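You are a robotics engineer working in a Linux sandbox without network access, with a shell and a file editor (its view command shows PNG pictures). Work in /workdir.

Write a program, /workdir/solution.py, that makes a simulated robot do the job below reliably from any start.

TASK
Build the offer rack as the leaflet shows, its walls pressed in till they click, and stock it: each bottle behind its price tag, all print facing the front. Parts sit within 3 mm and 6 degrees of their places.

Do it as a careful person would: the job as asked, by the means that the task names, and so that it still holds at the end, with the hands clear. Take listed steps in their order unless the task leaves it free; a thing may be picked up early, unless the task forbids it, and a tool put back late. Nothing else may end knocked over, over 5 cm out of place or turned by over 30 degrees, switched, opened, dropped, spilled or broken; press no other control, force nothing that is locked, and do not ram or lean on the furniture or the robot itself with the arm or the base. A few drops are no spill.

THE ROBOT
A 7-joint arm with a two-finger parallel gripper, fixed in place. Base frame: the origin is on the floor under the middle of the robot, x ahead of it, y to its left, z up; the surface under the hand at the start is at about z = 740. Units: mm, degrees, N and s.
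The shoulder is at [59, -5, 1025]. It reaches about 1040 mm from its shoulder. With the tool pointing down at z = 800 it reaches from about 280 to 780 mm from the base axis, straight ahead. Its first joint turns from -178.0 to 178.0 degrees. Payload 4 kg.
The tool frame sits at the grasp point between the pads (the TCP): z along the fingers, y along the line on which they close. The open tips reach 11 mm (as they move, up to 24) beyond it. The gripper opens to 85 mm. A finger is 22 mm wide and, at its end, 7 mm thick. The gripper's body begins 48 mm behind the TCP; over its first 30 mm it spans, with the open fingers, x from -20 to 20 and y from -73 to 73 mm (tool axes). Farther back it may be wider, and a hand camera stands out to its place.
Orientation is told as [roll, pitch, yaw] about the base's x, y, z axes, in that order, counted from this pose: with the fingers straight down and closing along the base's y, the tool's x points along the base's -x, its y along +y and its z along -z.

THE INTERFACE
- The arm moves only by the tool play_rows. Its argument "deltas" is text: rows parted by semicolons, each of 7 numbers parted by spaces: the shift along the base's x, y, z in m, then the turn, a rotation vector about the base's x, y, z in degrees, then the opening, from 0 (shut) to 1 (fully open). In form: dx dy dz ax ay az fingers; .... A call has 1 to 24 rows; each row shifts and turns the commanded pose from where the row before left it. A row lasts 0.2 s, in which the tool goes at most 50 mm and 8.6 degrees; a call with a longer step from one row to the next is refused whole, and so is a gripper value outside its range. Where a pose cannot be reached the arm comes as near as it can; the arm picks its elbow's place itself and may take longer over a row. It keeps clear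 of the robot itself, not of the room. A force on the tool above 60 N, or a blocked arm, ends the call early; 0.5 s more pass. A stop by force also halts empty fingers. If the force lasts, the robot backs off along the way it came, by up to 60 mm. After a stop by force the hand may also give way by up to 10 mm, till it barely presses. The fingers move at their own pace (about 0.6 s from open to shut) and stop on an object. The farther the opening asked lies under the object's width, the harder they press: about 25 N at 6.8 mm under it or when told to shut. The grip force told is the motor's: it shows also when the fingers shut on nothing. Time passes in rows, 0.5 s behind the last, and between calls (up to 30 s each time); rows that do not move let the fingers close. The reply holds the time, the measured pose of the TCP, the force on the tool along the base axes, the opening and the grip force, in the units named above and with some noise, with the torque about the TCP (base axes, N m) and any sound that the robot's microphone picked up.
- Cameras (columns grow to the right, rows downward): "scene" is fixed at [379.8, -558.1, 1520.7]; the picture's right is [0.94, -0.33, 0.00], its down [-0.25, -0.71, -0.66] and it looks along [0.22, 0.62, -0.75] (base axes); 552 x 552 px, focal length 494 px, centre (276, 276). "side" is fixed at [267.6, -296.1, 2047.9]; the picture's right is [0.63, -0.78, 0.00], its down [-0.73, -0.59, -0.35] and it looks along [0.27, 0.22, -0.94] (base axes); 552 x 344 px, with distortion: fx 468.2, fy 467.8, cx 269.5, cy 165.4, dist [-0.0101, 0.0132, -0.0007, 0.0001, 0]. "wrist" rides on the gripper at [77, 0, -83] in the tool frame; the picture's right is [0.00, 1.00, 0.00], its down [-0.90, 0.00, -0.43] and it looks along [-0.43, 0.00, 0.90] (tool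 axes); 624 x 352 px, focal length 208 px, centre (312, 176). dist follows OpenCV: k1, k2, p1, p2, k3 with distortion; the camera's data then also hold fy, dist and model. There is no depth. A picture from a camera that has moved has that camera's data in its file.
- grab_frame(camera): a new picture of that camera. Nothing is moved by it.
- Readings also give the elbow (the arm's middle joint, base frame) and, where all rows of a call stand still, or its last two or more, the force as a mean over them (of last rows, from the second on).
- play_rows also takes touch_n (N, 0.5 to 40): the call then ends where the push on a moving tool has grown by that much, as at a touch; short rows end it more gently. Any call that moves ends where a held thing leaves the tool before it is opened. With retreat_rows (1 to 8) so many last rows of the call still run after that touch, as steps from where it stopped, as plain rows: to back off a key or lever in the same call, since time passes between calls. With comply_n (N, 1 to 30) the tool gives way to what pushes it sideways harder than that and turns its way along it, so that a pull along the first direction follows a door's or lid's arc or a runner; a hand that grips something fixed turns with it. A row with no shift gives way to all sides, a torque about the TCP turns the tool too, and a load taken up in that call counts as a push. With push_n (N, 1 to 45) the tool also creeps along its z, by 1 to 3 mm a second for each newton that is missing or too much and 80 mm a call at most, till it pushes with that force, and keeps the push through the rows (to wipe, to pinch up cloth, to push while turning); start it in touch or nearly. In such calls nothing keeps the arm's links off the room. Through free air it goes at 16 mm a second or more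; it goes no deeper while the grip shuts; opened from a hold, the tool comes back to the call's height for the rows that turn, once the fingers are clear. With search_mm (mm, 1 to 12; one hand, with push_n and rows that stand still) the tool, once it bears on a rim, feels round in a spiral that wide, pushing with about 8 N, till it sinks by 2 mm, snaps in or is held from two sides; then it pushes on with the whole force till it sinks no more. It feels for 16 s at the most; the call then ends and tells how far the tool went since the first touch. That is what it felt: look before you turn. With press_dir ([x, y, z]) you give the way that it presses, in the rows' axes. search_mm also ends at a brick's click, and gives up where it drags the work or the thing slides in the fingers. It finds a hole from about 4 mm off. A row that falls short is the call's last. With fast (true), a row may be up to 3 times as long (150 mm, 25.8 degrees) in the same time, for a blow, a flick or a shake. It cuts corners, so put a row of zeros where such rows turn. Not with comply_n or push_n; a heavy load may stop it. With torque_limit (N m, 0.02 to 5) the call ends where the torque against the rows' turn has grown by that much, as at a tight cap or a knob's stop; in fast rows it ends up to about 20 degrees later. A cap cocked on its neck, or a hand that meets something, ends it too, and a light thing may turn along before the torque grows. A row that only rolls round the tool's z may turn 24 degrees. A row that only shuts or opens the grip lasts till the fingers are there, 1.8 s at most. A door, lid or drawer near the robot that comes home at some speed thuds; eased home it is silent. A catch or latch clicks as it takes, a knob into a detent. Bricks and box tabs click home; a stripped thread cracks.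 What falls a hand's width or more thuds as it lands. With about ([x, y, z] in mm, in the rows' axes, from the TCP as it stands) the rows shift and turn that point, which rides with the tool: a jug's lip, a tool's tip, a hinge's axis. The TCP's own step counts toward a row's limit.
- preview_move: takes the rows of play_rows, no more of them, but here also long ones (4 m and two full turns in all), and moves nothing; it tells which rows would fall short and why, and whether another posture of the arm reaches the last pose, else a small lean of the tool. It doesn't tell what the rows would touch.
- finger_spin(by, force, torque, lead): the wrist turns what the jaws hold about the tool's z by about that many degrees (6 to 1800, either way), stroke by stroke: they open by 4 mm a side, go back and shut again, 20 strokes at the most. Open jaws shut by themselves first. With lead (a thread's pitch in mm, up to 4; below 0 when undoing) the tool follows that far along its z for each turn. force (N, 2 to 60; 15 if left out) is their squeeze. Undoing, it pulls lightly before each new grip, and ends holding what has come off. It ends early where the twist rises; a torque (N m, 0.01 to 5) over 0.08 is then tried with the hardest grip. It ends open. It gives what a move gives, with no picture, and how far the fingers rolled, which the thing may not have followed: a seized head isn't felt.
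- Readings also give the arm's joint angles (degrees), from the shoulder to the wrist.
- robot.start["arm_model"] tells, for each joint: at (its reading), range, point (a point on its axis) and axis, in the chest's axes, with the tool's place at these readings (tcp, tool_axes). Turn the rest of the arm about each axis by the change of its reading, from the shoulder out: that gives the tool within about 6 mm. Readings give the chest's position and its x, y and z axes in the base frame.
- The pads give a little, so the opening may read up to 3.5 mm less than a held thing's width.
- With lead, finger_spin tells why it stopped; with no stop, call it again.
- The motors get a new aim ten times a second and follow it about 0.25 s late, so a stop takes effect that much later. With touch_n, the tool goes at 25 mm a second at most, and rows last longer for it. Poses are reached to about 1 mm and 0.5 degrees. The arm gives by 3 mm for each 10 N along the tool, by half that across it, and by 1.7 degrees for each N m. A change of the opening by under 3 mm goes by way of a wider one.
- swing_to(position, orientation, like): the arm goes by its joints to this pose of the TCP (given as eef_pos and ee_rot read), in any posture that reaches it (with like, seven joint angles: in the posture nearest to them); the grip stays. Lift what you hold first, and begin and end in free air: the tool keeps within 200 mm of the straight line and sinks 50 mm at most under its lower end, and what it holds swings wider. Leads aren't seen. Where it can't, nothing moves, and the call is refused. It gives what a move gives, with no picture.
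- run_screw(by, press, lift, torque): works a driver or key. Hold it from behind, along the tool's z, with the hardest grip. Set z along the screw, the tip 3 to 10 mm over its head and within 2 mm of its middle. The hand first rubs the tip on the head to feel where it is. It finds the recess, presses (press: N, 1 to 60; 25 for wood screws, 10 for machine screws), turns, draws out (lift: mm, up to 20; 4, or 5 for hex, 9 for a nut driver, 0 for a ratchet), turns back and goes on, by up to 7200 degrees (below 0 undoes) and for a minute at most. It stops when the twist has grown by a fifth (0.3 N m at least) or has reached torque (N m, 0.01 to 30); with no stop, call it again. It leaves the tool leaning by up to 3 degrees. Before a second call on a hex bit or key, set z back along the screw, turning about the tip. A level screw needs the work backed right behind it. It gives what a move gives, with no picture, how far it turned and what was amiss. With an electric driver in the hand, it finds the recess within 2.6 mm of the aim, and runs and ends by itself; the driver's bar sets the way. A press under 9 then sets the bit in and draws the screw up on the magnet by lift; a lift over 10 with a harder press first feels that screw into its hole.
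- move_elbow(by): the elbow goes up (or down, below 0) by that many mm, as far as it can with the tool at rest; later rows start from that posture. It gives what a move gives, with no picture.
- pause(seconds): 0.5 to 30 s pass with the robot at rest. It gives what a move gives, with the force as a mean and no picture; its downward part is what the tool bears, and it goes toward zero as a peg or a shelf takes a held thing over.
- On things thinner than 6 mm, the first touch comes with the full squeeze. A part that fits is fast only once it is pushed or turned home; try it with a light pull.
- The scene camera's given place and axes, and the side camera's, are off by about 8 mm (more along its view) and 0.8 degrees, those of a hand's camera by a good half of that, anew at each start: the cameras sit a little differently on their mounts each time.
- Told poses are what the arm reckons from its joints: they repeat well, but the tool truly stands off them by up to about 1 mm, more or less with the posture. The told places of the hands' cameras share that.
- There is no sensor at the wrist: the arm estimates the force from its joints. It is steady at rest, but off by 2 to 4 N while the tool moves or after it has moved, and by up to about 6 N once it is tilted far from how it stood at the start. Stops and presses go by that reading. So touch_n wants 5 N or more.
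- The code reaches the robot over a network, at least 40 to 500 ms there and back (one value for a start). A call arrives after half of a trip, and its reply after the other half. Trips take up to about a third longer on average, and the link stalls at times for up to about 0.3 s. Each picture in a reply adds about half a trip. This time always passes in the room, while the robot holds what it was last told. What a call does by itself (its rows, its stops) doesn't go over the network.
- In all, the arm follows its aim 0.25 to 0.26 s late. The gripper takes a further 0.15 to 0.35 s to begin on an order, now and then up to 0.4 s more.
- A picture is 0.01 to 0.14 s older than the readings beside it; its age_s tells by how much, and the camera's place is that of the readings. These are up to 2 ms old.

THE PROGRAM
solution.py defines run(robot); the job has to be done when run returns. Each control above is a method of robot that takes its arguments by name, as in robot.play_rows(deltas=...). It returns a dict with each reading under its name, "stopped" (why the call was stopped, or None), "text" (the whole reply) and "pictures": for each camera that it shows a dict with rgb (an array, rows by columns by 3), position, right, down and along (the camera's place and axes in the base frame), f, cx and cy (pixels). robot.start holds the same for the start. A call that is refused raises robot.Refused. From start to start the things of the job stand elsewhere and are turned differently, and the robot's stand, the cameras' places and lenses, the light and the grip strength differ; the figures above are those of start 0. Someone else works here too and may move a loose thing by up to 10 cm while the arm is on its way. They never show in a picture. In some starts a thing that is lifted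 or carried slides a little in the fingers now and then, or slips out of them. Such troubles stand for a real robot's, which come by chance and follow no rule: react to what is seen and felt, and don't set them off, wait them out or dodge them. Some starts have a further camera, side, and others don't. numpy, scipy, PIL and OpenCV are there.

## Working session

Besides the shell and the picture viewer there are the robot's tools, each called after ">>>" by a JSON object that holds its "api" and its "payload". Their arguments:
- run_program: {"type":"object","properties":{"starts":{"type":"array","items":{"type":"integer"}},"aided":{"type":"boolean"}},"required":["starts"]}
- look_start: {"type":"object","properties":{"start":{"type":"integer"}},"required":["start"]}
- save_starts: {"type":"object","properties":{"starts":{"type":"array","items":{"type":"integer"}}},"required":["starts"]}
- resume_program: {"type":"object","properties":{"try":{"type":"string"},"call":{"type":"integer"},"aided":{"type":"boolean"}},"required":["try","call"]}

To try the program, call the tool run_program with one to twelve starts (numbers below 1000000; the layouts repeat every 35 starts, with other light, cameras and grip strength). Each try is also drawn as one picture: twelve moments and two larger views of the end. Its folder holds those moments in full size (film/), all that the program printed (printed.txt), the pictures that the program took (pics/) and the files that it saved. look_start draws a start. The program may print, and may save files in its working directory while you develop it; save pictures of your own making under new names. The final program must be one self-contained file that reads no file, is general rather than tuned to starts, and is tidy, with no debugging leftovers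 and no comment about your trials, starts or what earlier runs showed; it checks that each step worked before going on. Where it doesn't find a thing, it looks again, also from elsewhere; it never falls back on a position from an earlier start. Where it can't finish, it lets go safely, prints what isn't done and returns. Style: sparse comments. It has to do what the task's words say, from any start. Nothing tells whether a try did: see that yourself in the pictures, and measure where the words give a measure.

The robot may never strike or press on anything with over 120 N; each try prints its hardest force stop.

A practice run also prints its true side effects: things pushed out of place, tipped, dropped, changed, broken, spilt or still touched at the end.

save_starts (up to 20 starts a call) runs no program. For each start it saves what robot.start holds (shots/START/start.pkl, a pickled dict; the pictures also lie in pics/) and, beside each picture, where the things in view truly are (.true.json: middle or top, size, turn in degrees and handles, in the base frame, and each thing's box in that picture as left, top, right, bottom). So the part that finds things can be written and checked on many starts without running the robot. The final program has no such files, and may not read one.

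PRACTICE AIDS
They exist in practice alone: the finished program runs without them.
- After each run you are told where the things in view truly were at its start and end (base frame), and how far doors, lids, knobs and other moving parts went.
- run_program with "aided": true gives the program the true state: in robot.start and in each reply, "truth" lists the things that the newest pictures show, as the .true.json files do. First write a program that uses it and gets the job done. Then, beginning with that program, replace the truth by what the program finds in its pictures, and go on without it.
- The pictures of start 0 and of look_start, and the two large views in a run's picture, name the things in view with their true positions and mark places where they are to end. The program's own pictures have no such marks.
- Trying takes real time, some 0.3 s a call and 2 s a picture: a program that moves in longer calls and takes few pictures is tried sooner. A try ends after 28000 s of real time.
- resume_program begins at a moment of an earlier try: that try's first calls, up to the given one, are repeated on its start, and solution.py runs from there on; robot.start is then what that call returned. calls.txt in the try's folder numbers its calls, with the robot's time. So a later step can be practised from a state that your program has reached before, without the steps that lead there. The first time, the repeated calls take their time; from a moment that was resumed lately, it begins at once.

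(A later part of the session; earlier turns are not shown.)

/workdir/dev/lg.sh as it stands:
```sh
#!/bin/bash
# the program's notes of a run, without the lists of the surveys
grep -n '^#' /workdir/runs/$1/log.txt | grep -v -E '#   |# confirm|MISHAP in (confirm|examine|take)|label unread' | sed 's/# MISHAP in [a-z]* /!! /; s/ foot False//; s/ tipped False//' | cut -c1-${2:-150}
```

View /workdir/runs/015_start107/film.png

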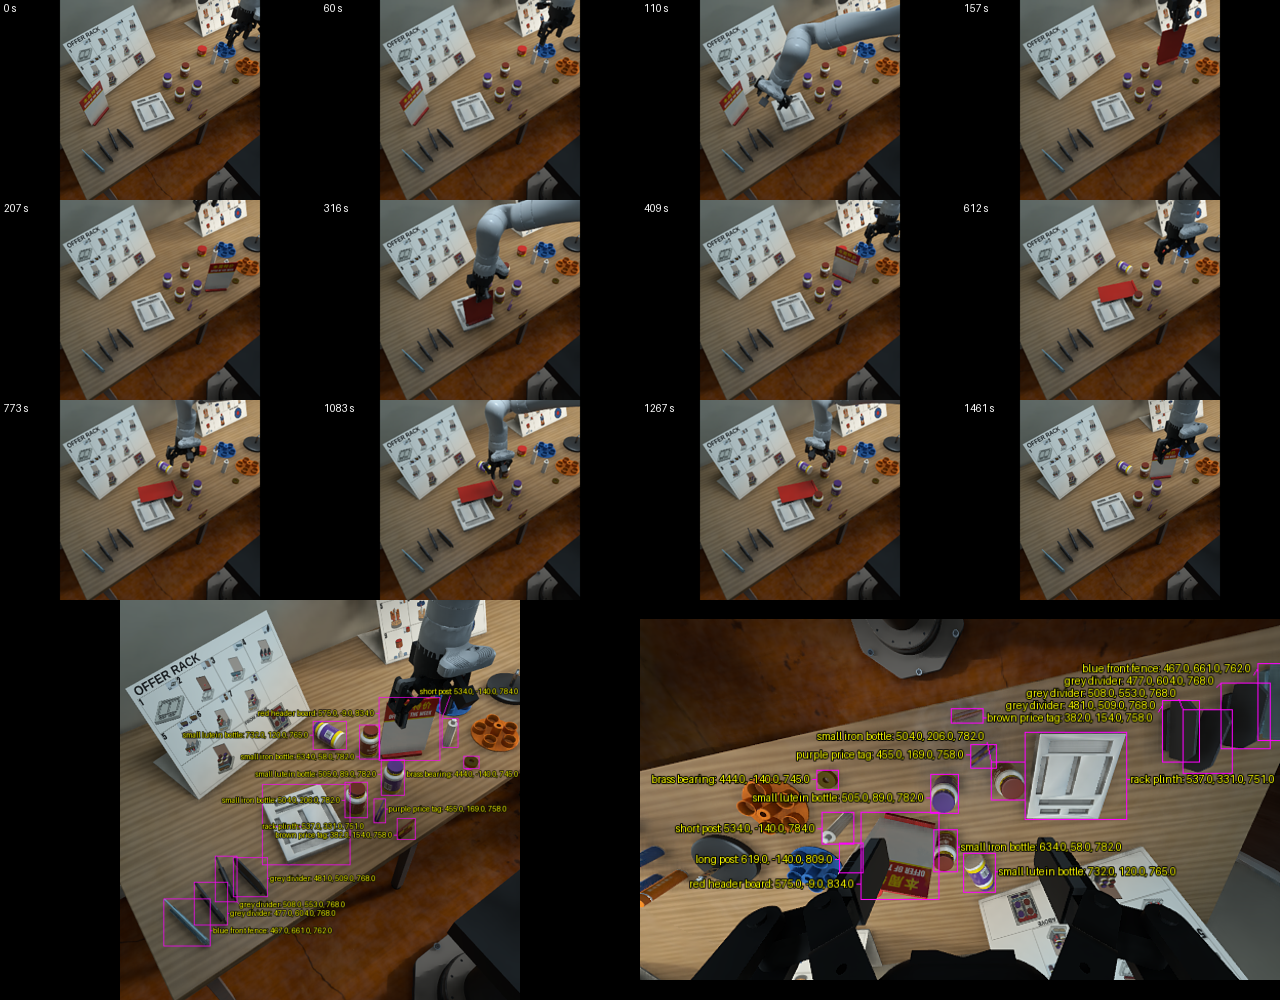

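```bash
cd /workdir; dev/lg.sh 015_start111 170 | sed -n '8,200p' | grep -v 'examined.*tilt 0/0$'; echo; dev/lg.sh 015_start112 | grep -A12 'took iron price' | head -30
```

```text
140:# took divider lean 8 cost 0.0 gap 22
172:# took divider lean 8 cost 0.0 gap 22
201:# took divider lean 8 cost 0.0 gap 22
202:# DROP divider play_rows row 0 of 6 hold lean 8 from [550.0, 547.0, 740.0]
216:!! the divider did not go into its place
250:# found 6 missing [] 
276:# took divider lean 8 cost 0.0 gap 22
309:# took iron price tag lean 8 cost 0.0 gap 22
329:# ACCEPT 5 1 True off [-0.3, -0.0, 0.0] 2.1 true ([-1.2, 0.6, 0.0], 0, 0)
349:# took lutein price tag lean 8 cost 0.0 gap 22
369:# ACCEPT 6 1 True off [-0.3, -0.6, 0.0] 1.1 true ([-0.5, 0.0, 0.0], 0, 0)
387:# took iron bottle lean 30 cost 0.0 gap 60
389:# DROP iron bottle play_rows row 2 of 8 hold lean 30 from [730.0, 0.0, 781.0]
391:!! the iron bottle slipped out of the fingers
407:# found 6 missing [] 
430:# took iron bottle lean 30 cost 0.6 gap 60
451:# ACCEPT 7 1 True off [-1.1, -0.9, 0.0] 0.4 true ([-0.4, -0.8, 0.5], 1, 0)
461:# examined 2 iron bottle at [784, -80, 764] e[-0.6, 0.8, -0.5] yaw -179.5 tilt 90/90
468:# dragged iron bottle [-66.0, 100.0, 0.0] cost 8 lean 22
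476:# examined 2 iron bottle at [720, 18, 764] e[-0.1, 0.6, 0.5] yaw 180.0 tilt 90/89
488:# took iron bottle lean 90 cost 6.4 gap 60
491:# DROP iron bottle swing_to row 2 of 8 hold lean 90 from [658.0, 54.0, 998.0]
493:!! the iron bottle slipped out of the fingers
509:# found 6 missing [] 
524:# examined 2 iron bottle at [804, -103, 764] e[-0.0, 0.7, -0.5] yaw 179.7 tilt 90/90
536:# took iron bottle lean 50 cost 3.6 gap 60
565:# took iron bottle lean 10 cost 0.0 gap 60
568:# DROP iron bottle swing_to row 3 of 9 hold lean 10 from [561.0, 23.0, 1009.0]
570:!! the iron bottle slipped out of the fingers
586:# found 6 missing [] 
599:# examined 2 iron bottle at [657, 69, 764] e[-0.1, 0.5, -0.5] yaw 0.0 tilt 90/90
611:# took iron bottle lean 80 cost 5.7 gap 60
638:# took iron bottle lean 0 cost 0.0 gap 60
658:# ACCEPT 8 1 False off [-2.1, 0.4, -0.0] -3.2 true ([-2.3, 1.5, 0.5], -1, 0)
668:# took iron bottle lean 0 cost 0.2 gap 60
681:# ACCEPT 8 2 False off [-2.4, 0.9, 0.0] -0.3 true ([-3.0, 0.9, 0.5], 3, 0)
691:# took iron bottle lean 0 cost 0.1 gap 60
704:# ACCEPT 8 3 False off [-2.9, 0.2, -0.0] -0.0 true ([-3.0, 0.9, 0.5], 3, 0)
714:# took iron bottle lean 0 cost 0.1 gap 60
727:# ACCEPT 8 4 False off [-2.7, -0.9, -0.0] 0.2 true ([-2.4, 0.1, 0.5], 3, 0)
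737:# took iron bottle lean 0 cost 0.0 gap 60
750:# ACCEPT 8 5 True off [-1.3, -0.4, -0.0] -0.2 true ([-1.6, 0.7, 0.5], 3, 0)
770:# took lutein bottle lean 0 cost 0.0 gap 60
797:# took lutein bottle lean 30 cost 0.0 gap 60
818:# ACCEPT 9 1 False off [-1.5, -1.6, -0.0] -0.3 true ([-1.9, -1.9, 0.5], 1, 0)
827:# took lutein bottle lean 30 cost 5.4 gap 49
841:# ACCEPT 9 2 True off [-0.1, 0.8, -0.0] 0.6 true ([-0.2, 0.8, 0.5], 1, 0)
861:# took lutein bottle lean 10 cost 0.0 gap 60
883:# ACCEPT 10 1 True off [-1.4, -0.0, -0.0] 1.0 true ([-1.0, 0.1, 0.5], 1, 0)
890:# ACCEPT 5 26 True off [-0.3, -0.2, -0.0] 0.1 true ([-0.4, 1.2, 0.0], 0, 0)
897:# ACCEPT 6 26 True off [-0.2, -0.2, -0.0] 1.5 true ([-0.5, 0.0, 0.0], 0, 0)
904:# ACCEPT 7 26 False off [-0.8, -1.8, -0.0] 10.3 true ([-0.4, -0.8, 0.5], 1, 0)
914:# took iron bottle lean 30 cost 5.0 gap 49
945:# ACCEPT 7 27 False off [1.1, 1.9, -0.0] -11.4 true ([1.3, 1.9, 0.5], -10, 0)
946:!! the iron bottle cannot be reached
961:# found 6 missing [] 
985:# ACCEPT 7 27 True off [0.8, 0.7, -0.0] -1.8 true ([1.3, 1.9, 0.5], -10, 0)
992:# ACCEPT 8 26 True off [-1.8, -0.8, -0.0] 2.5 true ([-1.6, 0.7, 0.5], 3, 0)
999:# ACCEPT 9 26 True off [-0.2, 0.2, -0.0] 1.2 true ([-0.2, 0.8, 0.5], 1, 0)
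1006:# ACCEPT 10 26 True off [-0.9, -0.4, -0.0] 0.2 true ([-1.0, 0.1, 0.5], 1, 0)

641:# took iron price tag lean 8 cost 1.8 gap 22
644:# DROP iron price tag swing_to row 7 of 13 hold lean 8 from [395.0, 4.0, 973.0]
646:!! the iron price tag slipped out of the fingers
662:# found 6 missing ['iron price tag'] 
684:# found 12 missing ['iron price tag'] 
693:!! no iron price tag was found
708:# found 6 missing [] 
729:!! the iron price tag is not where it was
745:# found 7 missing ['iron price tag'] 
769:# found 13 missing [] 
788:!! the iron price tag is not where it was
804:# found 8 missing [] 
819:# examined 2 iron price tag at [856, -476, 758] e[788.1, -1035.0, 740.0] yaw 89.5 tilt 0/0
```

```bash
cd /workdir; for n in 108 109 110 112 113; do echo == $n; dev/lg.sh 015_start$n 130 | grep -v -E 'examined.*tilt 0/0$|ACCEPT.*True|missing \[\] $' | grep -B1 -A2 -E 'DROP|!!|dragged|ACCEPT' | grep -v '^--' | head -42; done
```

```text
== 108
71:# took header board lean 8 cost 3.6 gap 32 tipped True
72:# DROP header board play_rows row 2 of 8 hold lean 8 from [734.0, 363.0, 740.0]
75:!! the header board slipped out of the fingers
112:# examined 2 header board at [735, 364, 759] e[1.8, 5.1, -13.0] yaw 3.2 tilt 93/77
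130:!! the header board has shifted
168:# examined 2 header board at [733, 361, 772] e[0.3, 1.8, -0.2] yaw -0.3 tilt 77/77 askew
185:# took header board lean 90 cost 1.6 gap 24 foot True
356:# took divider lean 8 cost 3.6 gap 30 tipped True
358:# DROP divider play_rows row 1 of 7 hold lean 8 from [526.0, 387.0, 784.0]
360:!! the divider slipped out of the fingers
396:# examined 2 divider at [562, 451, 745] e[-0.0, 1.8, 0.6] yaw -0.4 tilt 95/95
417:# took divider lean 90 cost 0.0 gap 24 foot True
420:!! the divider slipped out of the fingers
456:# examined 2 divider at [549, 442, 745] e[-0.5, 1.5, 0.6] yaw -0.2 tilt 95/95
476:# took divider lean 90 cost 0.0 gap 24 foot True
512:# took divider lean 8 cost 0.0 gap 22
515:# DROP divider play_rows row 2 of 8 hold lean 8 from [627.0, 246.0, 890.0]
517:!! the divider slipped out of the fingers
553:# examined 2 divider at [683, 295, 745] e[-0.0, 1.1, 0.6] yaw 0.3 tilt 95/95
573:# took divider lean 90 cost 0.0 gap 24 foot True
602:# took divider lean 8 cost 0.0 gap 22
611:!! the divider did not go into its place
667:# took divider lean 8 cost 0.0 gap 22
669:# DROP divider play_rows row 2 of 8 hold lean 8 from [426.0, 368.0, 782.0]
671:!! the divider slipped out of the fingers
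716:# took divider lean 8 cost 0.0 gap 22
750:# took iron price tag lean 8 cost 0.0 gap 22
831:# took iron bottle lean 30 cost 0.1 gap 60
853:# ACCEPT 7 1 False off [-1.2, 1.7, 0.0] 0.7 true ([-1.2, 2.5, 0.5], 1, 0)
863:# took iron bottle lean 30 cost 0.0 gap 60
892:# took iron bottle lean 0 cost 0.0 gap 60
== 109
70:# took header board lean 32 cost 0.8 gap 22
85:!! the header board did not go into its place
141:# took header board lean 0 cost 0.0 gap 22
174:# took front fence lean 0 cost 0.0 gap 22
207:# took divider lean 16 cost 0.0 gap 22
210:# DROP divider swing_to row 4 of 10 hold lean 16 from [398.0, 453.0, 1011.0]
212:!! the divider slipped out of the fingers
249:# examined 2 divider at [383, 483, 745] e[0.1, 1.2, 0.6] yaw -0.3 tilt 95/95
269:# took divider lean 90 cost 0.0 gap 24 foot True
362:# took divider lean 8 cost 0.0 gap 22
365:# DROP divider swing_to row 3 of 9 hold lean 8 from [436.0, 628.0, 896.0]
367:!! the divider slipped out of the fingers
409:# took divider lean 8 cost 0.0 gap 22
410:# DROP divider play_rows row 1 of 7 hold lean 8 from [482.0, 561.0, 740.0]
412:!! the divider slipped out of the fingers
455:# took divider lean 8 cost 0.0 gap 22
491:# took iron price tag lean 8 cost 0.1 gap 22
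494:# DROP iron price tag swing_to row 11 of 17 hold lean 8 from [419.0, 18.0, 897.0]
496:!! the iron price tag slipped out of the fingers
530:# examined 2 iron price tag at [621, 151, 744] e[0.2, 1.6, -1.1] yaw -0.3 tilt 100/100
539:# dragged iron price tag [41.0, -113.0, 0.0] cost 4 lean 22
550:# examined 2 iron price tag at [653, 56, 744] e[3.7, -7.0, -1.1] yaw 0.4 tilt 100/100
565:!! the iron price tag has shifted
600:# examined 2 iron price tag at [649, 64, 744] e[-0.0, 1.2, -1.1] yaw 0.3 tilt 100/100
618:# took iron price tag lean 90 cost 0.0 gap 24 foot True
768:# took iron bottle lean 0 cost 0.0 gap 60
788:# ACCEPT 8 1 False off [-2.9, 2.6, 0.0] 0.8 true ([-3.2, 2.7, 0.5], -2, 0)
798:# took iron bottle lean 10 cost 0.0 gap 60
827:# took lutein bottle lean 20 cost 0.0 gap 60
848:# ACCEPT 9 1 False off [1.6, -1.4, 0.0] -0.1 true ([1.8, -1.2, 0.5], 0, 0)
858:# took lutein bottle lean 20 cost 6.8 gap 49
890:# took lutein bottle lean 10 cost 0.2 gap 60
910:# ACCEPT 10 1 False off [2.7, 1.4, 0.0] 0.6 true ([3.2, 1.2, 0.5], -1, 0)
920:# took lutein bottle lean 10 cost 0.1 gap 60
== 110
134:# took divider lean 16 cost 0.0 gap 22
135:# DROP divider play_rows row 1 of 7 hold lean 16 from [453.0, 266.0, 740.0]
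137:!! the divider slipped out of the fingers
184:# took divider lean 16 cost 0.0 gap 22
217:# took divider lean 8 cost 0.0 gap 22
326:# took lutein price tag lean 8 cost 1.3 gap 22
329:!! the lutein price tag slipped out of the fingers
374:# took lutein price tag lean 8 cost 3.7 gap 22
417:# took iron bottle lean 30 cost 0.2 gap 60
540:# took lutein bottle lean 10 cost 0.0 gap 60
560:# ACCEPT 10 1 False off [-2.0, 0.4, -0.0] -7.1 true ([-2.9, 0.5, 0.5], -6, 0)
570:# took lutein bottle lean 10 cost 1.3 gap 60
== 112
108:# took front fence lean 16 cost 5.9 gap 33 tipped True
111:# DROP front fence swing_to row 7 of 13 hold lean 16 from [651.0, 598.0, 899.0]
113:!! the front fence slipped out of the fingers
151:# examined 2 front fence at [621, 408, 751] e[0.8, -0.9, -5.5] yaw 0.7 tilt 78/61 askew
170:!! the front fence has shifted
209:# examined 2 front fence at [620, 409, 754] e[0.1, 0.1, -2.1] yaw 0.2 tilt 65/61 askew
231:# took divider lean 0 cost 0.0 gap 22
286:# examined 2 front fence at [620, 409, 755] e[0.2, 0.4, -1.3] yaw 0.2 tilt 59/61 askew
294:# dragged front fence [-199.0, -21.0, 0.0] cost 40 lean 0
301:# examined 2 front fence at [436, 400, 735] e[0.9, -0.3, -8.6] yaw -0.1 tilt 64/98 askew
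318:# took divider lean 0 cost 0.0 gap 22
337:# examined 2 front fence at [433, 397, 736] e[-1.8, -3.1, -8.5] yaw 0.2 tilt 81/98 askew
346:# dragged front fence [-40.0, 2.0, 0.0] cost 40 lean 0
355:# examined 2 front fence at [397, 403, 744] e[0.0, -0.0, -0.3] yaw 0.4 tilt 100/98 askew
374:# took front fence lean 90 cost 0.0 gap 24 foot True
470:# took divider lean 8 cost 0.1 gap 22
471:# DROP divider play_rows row 0 of 6 hold lean 8 from [475.0, 203.0, 740.0]
484:!! the divider did not go into its place
527:# examined 2 divider at [479, 319, 745] e[-0.9, 0.9, 0.6] yaw -0.5 tilt 95/95
546:# took divider lean 90 cost 0.0 gap 24 foot True
641:# took iron price tag lean 8 cost 1.8 gap 22
644:# DROP iron price tag swing_to row 7 of 13 hold lean 8 from [395.0, 4.0, 973.0]
646:!! the iron price tag slipped out of the fingers
662:# found 6 missing ['iron price tag'] 
684:# found 12 missing ['iron price tag'] 
693:!! no iron price tag was found
729:!! the iron price tag is not where it was
745:# found 7 missing ['iron price tag'] 
788:!! the iron price tag is not where it was
820:!! the iron price tag cannot be reached
852:!! the iron price tag cannot be reached
886:!! the iron price tag cannot be reached
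920:!! the iron price tag is not where it was
954:!! the iron price tag cannot be reached
988:!! the iron price tag cannot be reached
1022:!! the iron price tag cannot be reached
1056:!! the iron price tag cannot be reached
1090:!! the iron price tag cannot be reached
== 113
103:# took front fence lean 40 cost 2.5 gap 22
104:# DROP front fence play_rows row 1 of 7 hold lean 40 from [387.0, 681.0, 740.0]
106:!! the front fence slipped out of the fingers
157:# took front fence lean 40 cost 2.5 gap 22
162:!! the arm fell short of its pose
218:# took front fence lean 32 cost 1.5 gap 22
254:# took divider lean 16 cost 0.0 gap 22
325:# took divider lean 8 cost 0.1 gap 22
327:# DROP divider play_rows row 0 of 7 hold lean 8 from [495.0, 493.0, 782.0]
329:!! the divider slipped out of the fingers
375:# took divider lean 8 cost 0.0 gap 22
410:# took iron price tag lean 8 cost 0.2 gap 22
413:# DROP iron price tag swing_to row 4 of 10 hold lean 8 from [333.0, 59.0, 896.0]
415:!! the iron price tag slipped out of the fingers
459:# took iron price tag lean 8 cost 0.7 gap 22
502:# took lutein price tag lean 8 cost 0.0 gap 22
542:# took iron bottle lean 20 cost 1.0 gap 60
543:# DROP iron bottle play_rows row 1 of 7 hold lean 20 from [417.0, 57.0, 740.0]
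545:!! the iron bottle slipped out of the fingers
585:# took iron bottle lean 40 cost 2.6 gap 60
609:# ACCEPT 7 1 False off [-0.5, 2.0, 0.0] 1.4 true ([-0.5, 2.2, 0.5], 1, 0)
619:# took iron bottle lean 30 cost 0.0 gap 60
638:# examined 2 iron bottle at [457, 114, 764] e[0.3, 0.2, -0.5] yaw -179.9 tilt 90/90
648:# dragged iron bottle [-114.0, -164.0, 0.0] cost 6 lean 0
659:# examined 2 iron bottle at [346, -50, 764] e[-0.1, -0.5, 0.5] yaw 179.9 tilt 90/91
671:# took iron bottle lean 30 cost 2.3 gap 60
698:# took iron bottle lean 0 cost 0.0 gap 60
718:# ACCEPT 8 1 False off [-2.6, -0.4, 0.0] 0.6 true ([-2.9, 0.7, 0.5], 1, 0)
728:# took iron bottle lean 0 cost 0.0 gap 60
757:# took lutein bottle lean 30 cost 0.2 gap 60
```

```bash
cd /workdir; ls; wc -l src/*.py dev/spy.py dev/stress.py; cat build.sh; cat src/a_geometry.py src/b_shapes.py
```

```text
build.sh
build_exp.sh
build_true.sh
dev
lib_dev.py
pics
runs
shots
solution.py
src
src_old
src_old2
src_old3
start0
   138 src/a_geometry.py
   255 src/b_shapes.py
   100 src/c_kin.py
   135 src/d1_view.py
   239 src/d2_fit.py
   343 src/d3_world.py
   472 src/e_plan.py
   157 src/f_arm.py
   327 src/g_job.py
    87 dev/spy.py
    31 dev/stress.py
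  2284 total
#!/bin/bash
# usage: build.sh [dev|stress]
cd /workdir
cat src/{a_geometry,b_shapes,c_kin,d1_view,d2_fit,d3_world,e_plan,f_arm,g_job}.py > solution.py
[ -n "$1" ] && cat dev/spy.py >> solution.py
[ "$1" = stress ] && cat dev/stress.py >> solution.py
python3 -c "compile(open('solution.py').read(),'solution.py','exec')" && wc -l solution.py
"""Build and stock the offer rack, guided by the wrist camera. Units: mm, degrees, N."""
from collections import Counter
from dataclasses import dataclass, replace
from functools import cached_property, lru_cache, partial
from heapq import heappop, heappush
from itertools import count, islice, product
from operator import attrgetter, itemgetter

import cv2
import numpy as np
from scipy.ndimage import gaussian_filter1d, map_coordinates
from scipy.optimize import least_squares
from scipy.spatial import ConvexHull, cKDTree
from scipy.spatial.transform import Rotation

TABLE = 740.0
UP = np.array([0.0, 0.0, 1.0])
TOOL_DOWN = np.diag([-1.0, 1.0, -1.0])


def wrap(angle, period=360):
    return (angle + period / 2) % period - period / 2


def rot(axis, angle):
    c, s = np.cos(np.radians(angle)), np.sin(np.radians(angle))
    i, j = (axis + 1) % 3, (axis + 2) % 3
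    m = np.zeros(np.shape(angle) + (3, 3))
    m[..., axis, axis] = 1
    m[..., i, i] = m[..., j, j] = c
    m[..., j, i], m[..., i, j] = s, -s
    return m


def unit(v):
    return v / (np.linalg.norm(v, axis=-1, keepdims=True) + 1e-9)


def bearing(v):
    return float(np.degrees(np.arctan2(v[1], v[0])))


@dataclass(frozen=True, eq=False)
class Pose:
    p: np.ndarray
    R: np.ndarray

    def __matmul__(self, other):
        return Pose(self.p + self.R @ other.p, self.R @ other.R)

    def inverse(self):
        return Pose(-self.R.T @ self.p, self.R.T)

    def apply(self, points):
        return points @ self.R.T + self.p

    def local(self, points):
        return (points - self.p) @ self.R

    def shifted(self, by):
        return Pose(self.p + by, self.R)

    def raised(self, by):
        return self.shifted(by * UP)

    def step_to(self, other):
        turn = Rotation.from_matrix(other.R @ self.R.T).as_rotvec(degrees=True)
        return np.r_[other.p - self.p, turn]

    def near(self, other, distance, angle):
        step = self.step_to(other)
        return np.linalg.norm(step[:3]) < distance and np.linalg.norm(step[3:]) < angle

    def stepped(self, step):
        return Pose(self.p + step[:3], Rotation.from_rotvec(step[3:], degrees=True).as_matrix() @ self.R)

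    @property
    def yaw(self):
        return bearing(self.R[:, 0])

    @property
    def lean(self):
        return float(np.degrees(np.arccos(min(1.0, abs(self.R[2, 2])))))


def flat(x, y, yaw, z=TABLE):
    return Pose(np.array([x, y, z], float), rot(2, yaw))



HERE = flat(0, 0, 0, 0)


def dot(a, b):
    return (a * b).sum(-1)


def sheet(corner, u, v, step):
    """Points that cover the parallelogram spanned by u and v."""
    a, b = (np.linspace(0, 1, int(np.linalg.norm(w) / step) + 2) for w in (u, v))
    return (np.add(corner, a[:, None, None] * u) + b[:, None] * v).reshape(-1, 3)


def ring(radius, z, sides=32):
    return radius * rot(2, np.arange(sides) * 360 / sides)[:, :, 0] + z * UP


class Solid:
    """The convex hull of some corners."""

    def __init__(self, corners):
        self.hull = ConvexHull(np.array(list(corners), float))
        self.corners = self.hull.points
        self.planes = np.unique(self.hull.equations.round(4) + 0.0, axis=0).astype(np.float32)

    def hit(self, eye, rays):
        """How far along each ray the solid begins (inf: it is missed)."""
        slope = self.planes[:, :3] @ rays.T.astype(np.float32) + np.float32(1e-9)
        reach = -(self.planes @ np.r_[eye, 1]).astype(np.float32)[:, None] / slope
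        enter, leave = np.where(slope < 0, reach, -np.inf).max(0), np.where(slope > 0, reach, np.inf).min(0)
        return np.where((enter < leave) & (enter > 0), enter, np.inf)

    def distance(self, points):
        """About how far outside the points lie; negative within."""
        return (points @ self.planes[:, :3].T + self.planes[:, 3]).max(-1)

    def creases(self):
        """The ends of each edge and the normals of its two faces."""
        hull = self.hull
        for k, others in enumerate(hull.neighbors):
            for j, other in enumerate(others):
                normals = hull.equations[[k, other], :3]
                if other > k and normals[0] @ normals[1] < 0.9999:
                    yield *self.corners[np.delete(hull.simplices[k], j)], *normals


def box(low, high):
    return Solid(product(*zip(low, high)))


# ---------------------------------------------------------------- the parts
# A part's frame stands under its middle, with x along its length and the print facing -y.

WOOD, FLOOR, WHITE, RED, BLUE, DARK, PURPLE, YELLOW, OTHER = range(9)
FOOT = 10.0
PLINTH_TOP = 22.0
BESIDE_CAP = 36.0


class Shape:
    period, edge_step, creases_show, clicks = 360, 4.0, False, False

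    def paint(self, points):
        return np.full(len(points), self.colour)

    def rests(self):
        """The ways in which it can stand or lie on a level surface."""
        return HERE,

    def lines(self):
        for solid in self.solids:
            yield from solid.creases()

    def distance(self, points):
        return np.min([solid.distance(points) for solid in self.solids], 0)

    @cached_property
    def corners(self):
        return np.vstack([solid.corners for solid in self.solids])

    @cached_property
    def patches(self):
        """Points spread over the surface, in no order, with their outward areas and their paint."""
        facets = np.vstack([solid.corners[solid.hull.simplices] for solid in self.solids])
        normals = np.vstack([solid.hull.equations[:, :3] for solid in self.solids])
        areas = np.linalg.norm(np.cross(facets[:, 1] - facets[:, 0], facets[:, 2] - facets[:, 0]), axis=1) / 2
        k = np.arange(1, 521)
        facet = np.searchsorted(np.cumsum(areas), k * 0.819173 % 1 * areas.sum())
        a, b = np.sqrt(k * 0.671044 % 1), k * 0.549700 % 1
        points = np.einsum("ij,jik->jk", np.array([1 - a, a * b, a * (1 - b)]), facets[facet])
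        plain = (self.distance(points + 0.3 * normals[facet]) > 0) & (self.paint(points) != OTHER)
        return points[plain], normals[facet[plain]] * areas.sum() / len(k), self.paint(points[plain])

    @cached_property
    def area(self):
        return np.linalg.norm(self.patches[1], axis=1).sum()

    @cached_property
    def edges(self):
        """Points along the edges, each with the edge's direction and the normals on its two sides."""
        found = []
        for start, end, a, b in self.lines():
            steps = max(1, round(np.linalg.norm(end - start) / self.edge_step))
            found += [(start + (k + 0.5) / steps * (end - start), unit(end - start), a, b) for k in range(steps)]
        return np.array(found).transpose(1, 0, 2)


class Plate(Shape):
    """A wall or a price tag: a thin plate on a wider foot."""

    def __init__(self, name, colour, length, height, thick, foot, bite, chamfer=0, panel=None):
        self.name, self.colour, self.panel = name, colour, panel
        self.length, self.height, self.thick, self.foot = length, height, thick, foot
        self.bite, self.chamfer = bite, chamfer
        self.period = 360 if panel else 180
        self.clicks = length > 100
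        self.radius = length / 2
        self.edge_step = min(length / 20, 4.0)
        self.width = thick
        self.open_gap, self.lift = 22, 62 if chamfer else 42
        self.release_gap = 14 if self.clicks else 8
        outline = (self.radius, FOOT), (self.radius, height - chamfer), (self.radius - chamfer, height)
        self.solids = (Solid((sx * x, sy * thick / 2, z) for (x, z), sx, sy in product(outline, (-1, 1), (-1, 1))),
                       box((-foot[0] / 2, -foot[1] / 2, 0), (foot[0] / 2, foot[1] / 2, FOOT + 0.2)))
        face = sheet((-length / 2, 0, FOOT), (length, 0, 0), (0, 0, height - FOOT), 6)
        face = face[length / 2 - abs(face[:, 0]) + height - face[:, 2] >= chamfer - 1]
        top = sheet((-foot[0] / 2, -foot[1] / 2, FOOT), (foot[0], 0, 0), (0, foot[1], 0), 8)
        side = np.array([0, thick / 2, 0])
        self.skin = np.vstack([face + side, face - side, top, top * (1, 1, 0)])

    def paint(self, points):
        colour, top = self.panel or (self.colour, 0)
        x, y, z = points.T
        printed = (y < 0.1 - self.thick / 2) & (z > FOOT + 1) & (abs(x) < self.radius - 1)
        title = printed & (abs(x) < 0.65 * self.radius) & (z < self.height - 1) & bool(self.panel)
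        return np.where(printed & (z < top), colour, np.where(title, OTHER, self.colour))

    def rests(self):
        tilt = 90 + np.degrees(np.arctan2((self.foot[1] - self.thick) / 2, self.height - FOOT))
        lying = Pose(np.array([0, self.height / 2, self.foot[1] / 2 + 1]), rot(0, tilt))
        return (HERE, lying, lying @ HALF_TURN)[:3 if self.panel else 2]

    def holds(self):
        """Tool poses in the part's frame, each with a measure of how poor a hold it is."""
        offsets = (0, -12, 12, -25, 25, -38, 38) if self.clicks else (0, -10, 10)
        for flip, tilt, x in product((0, 180), range(-64, 65, 8), offsets):
            if abs(x) > self.foot[0] / 2 - 9:
                continue
            R = rot(1, tilt) @ rot(2, flip) @ TOOL_DOWN
            tip = np.array([x + 9 * R[0, 2], 0, self.height - self.bite + 11 * abs(R[2, 0])])
            tool = Pose(tip - tip_reach(self.thick) * R[:, 2], R)
            if hand_clearance(tool, self.open_gap, self.skin, first=3) > 6:
                yield tool, (tilt / 26) ** 2 + (x / 22) ** 2

    def foot_holds(self):
        """Holds across the height of the foot for a plate that lies, each with a measure of how poor it is."""
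        end = min(self.foot[0] / 2 + 2, BESIDE_CAP)
        for side, x, flip, skew in product((1, -1), (end, -end), (0, 180), (0, 20, -20) if self.length > 120 else (0,)):
            R = rot(2, skew) @ rot(0, -90 * side) @ rot(2, flip) @ TOOL_DOWN
            tip = np.array([x, side * (self.thick / 2 + 11 * abs(R[0, 2])), FOOT / 2])
            yield Pose(tip - tip_reach(FOOT) * R[:, 2], R), abs(skew) / 8


class Bottle(Shape):
    height, radius = 85.0, 24.5
    width, open_gap, release_gap, lift = 40, 60, 47, 94
    body = (23.5, 0), (24.5, 3), (24.5, 58), (23, 63), (19, 67)
    cap = (20, 67), (20, 85)
    solids = tuple(Solid(np.vstack([ring(r, z) for r, z in profile])) for profile in (body, cap))
    skin = np.vstack([ring(24.5, z, 24) for z in range(0, 61, 10)] + [ring(r, z, 24) for r, z in (*cap, (20, 76), (10, 85))])

    def __init__(self, name, colour, title):
        self.name, self.colour = name, colour
        # The label's light print: from and to which angle and height, and how light.
        self.blocks = ((-title, title, 40, 52, 0.9), (-46, 46, 28, 36, 0.6), (-32, 32, 19, 24, 0.5),
                       (-160, -75, 19, 51, 0.2), (71, 119, 19, 51, 0.2), (129, 176, 17, 41, 1.0))

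    def rests(self):
        lying = Pose(np.array([0, self.height / 2, self.radius]), rot(0, 90))
        return HERE, lying

    def paint(self, points):
        bands = np.array([WHITE, YELLOW, self.colour, WHITE, YELLOW, self.colour])
        return bands[np.searchsorted((5, 15, 55, 67.5, 74), points[:, 2])]

    def holds(self):
        for turn, tilt in product(range(0, 360, 15), range(-50, 91, 10)):
            R = rot(2, turn) @ rot(1, tilt) @ TOOL_DOWN
            higher = 2 * abs(R[2, 0])
            yield Pose((78 + higher) * UP - (tip_reach(self.width) - 11 + higher) * R[:, 2], R), min((tilt / 20) ** 2, abs(tilt) / 14)


class Plinth(Shape):
    name, colour, edge_step, creases_show = "plinth", WHITE, 7.0, True
    size, height, radius = (152.0, 172.0), PLINTH_TOP, 115.0
    pockets = ((0, 63.5, 111.2, 23.2), (0, -48, 111.2, 13.2),
               (-59, 7.5, 13.2, 77.4), (0, 7.5, 13.2, 77.4), (59, 7.5, 13.2, 77.4),
               (-29.5, -69.2, 41.2, 13.2), (29.5, -69.2, 41.2, 13.2))
    solids = box((-76, -86, 0), (76, 86, PLINTH_TOP)),
    skin = sheet((-76, -86, PLINTH_TOP), (152, 0, 0), (0, 172, 0), 8)

    def lines(self):
        yield from super().lines()
        for x, y, width, depth in self.pockets:
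            rim = np.array([(x + a * width / 2, y + b * depth / 2, PLINTH_TOP) for a, b in ((-1, -1), (1, -1), (1, 1), (-1, 1))])
            for start, end in zip(rim, np.roll(rim, 1, 0)):
                yield start, end, UP, UP


class Rack(Shape):
    """The plinth together with what has been put on it."""
    name, colour, edge_step = "rack", WHITE, 7.0
    height, radius, skin = Plinth.height, Plinth.radius, Plinth.skin

    def __init__(self, parts):
        parts = Thing(PLINTH, HERE, HERE), *parts
        self.pieces = [(part.shape, part.place, solid) for part in parts for solid in part.shape.solids]
        self.solids = [Solid(place.apply(solid.corners)) for _, place, solid in self.pieces]

    def paint(self, points):
        nearest = np.argmin([solid.distance(points) for solid in self.solids], 0)
        return np.choose(nearest, [shape.paint(place.local(points)) for shape, place, _ in self.pieces])


class Leaflet(Shape):
    """The leaning board on its base sheet; its frame stands under the middle of its lower edge."""
    name, colour, edge_step = "leaflet", WHITE, 10.0
    height, radius = 265.0, 250.0
    solids = (Solid((x, y, z) for x in (-210, 210) for y, z in ((0, 2), (4, 0), (152, 265), (156, 263))),
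              box((-210, 2, 0), (210, 190, 3)))
    skin = np.vstack([sheet((-210, 0, 0), (420, 0, 0), (0, 152, 265), 10),
                      sheet((-210, 190, 0), (420, 0, 0), (0, -38, 265), 20)])


class Table(Shape):
    name, colour = "table", WOOD

    def __init__(self, outline):
        self.solids = Solid(np.vstack([outline - 0.5 * UP, outline - 20 * UP])),


PLINTH, LEAFLET = Plinth(), Leaflet()
HEADER = Plate("header board", RED, 128, 188, 3, (110, 22), bite=42, panel=(WHITE, 132))
FENCE = Plate("front fence", BLUE, 128, 44, 4, (110, 12), bite=28)
DIVIDER = Plate("divider", DARK, 105, 56, 4, (76.4, 12), bite=33, chamfer=16)
IRON_TAG = Plate("iron price tag", RED, 54, 36, 3, (40, 12), bite=21, panel=(YELLOW, 26.5))
LUTEIN_TAG = Plate("lutein price tag", PURPLE, 54, 36, 3, (40, 12), bite=21, panel=(YELLOW, 26.5))
IRON, LUTEIN = Bottle("iron bottle", RED, 26), Bottle("lutein bottle", PURPLE, 38)

# The leaflet's steps, each with its place in the plinth's frame.
SEAT = PLINTH_TOP - FOOT
STEPS = (
    (HEADER, flat(0, 63.5, 0, SEAT)),
    (FENCE, flat(0, -48, 0, SEAT)),
    (DIVIDER, flat(0, 7.5, 90, SEAT)),
    (DIVIDER, flat(-59, 7.5, 90, SEAT)),
    (DIVIDER, flat(59, 7.5, 90, SEAT)),
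    (IRON_TAG, flat(-29.5, -69.2, 0, SEAT)),
    (LUTEIN_TAG, flat(29.5, -69.2, 0, SEAT)),
    (IRON, flat(-29.5, 34.5, 0, PLINTH_TOP)),
    (IRON, flat(-29.5, -19.5, 0, PLINTH_TOP)),
    (LUTEIN, flat(29.5, 34.5, 0, PLINTH_TOP)),
    (LUTEIN, flat(29.5, -19.5, 0, PLINTH_TOP)),
)
HALF_TURN = flat(0, 0, 180, 0)

# The shifts and turns, along the base's axes, in which a pose may be unknown.
LEVEL, FREE = np.array([1, 1, 0, 0, 0, 1.0]), np.ones(6)


@dataclass(eq=False)
class Thing:
    shape: Shape
    pose: Pose
    place: Pose = None
    askew: bool = False

    @property
    def skin(self):
        return self.pose.apply(self.shape.skin)

    @property
    def upright(self):
        return not self.askew and self.pose.R[2, 2] > 0.99

    @property
    def freedom(self):
        round_about = isinstance(self.shape, Bottle) and self.upright
        return FREE if self.askew else LEVEL * (1, 1, 1, 1, 1, not round_about)

    @property
    def middle(self):
        return self.pose.apply(self.shape.height / 2 * UP)


def ways(shape, pose):
    """The poses that look the same as this one."""
    return [pose, pose @ HALF_TURN] if shape.period == 180 else [pose]


@lru_cache(maxsize=None)
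def holds(shape):
    return sorted(shape.holds(), key=lambda hold: hold[1])
```

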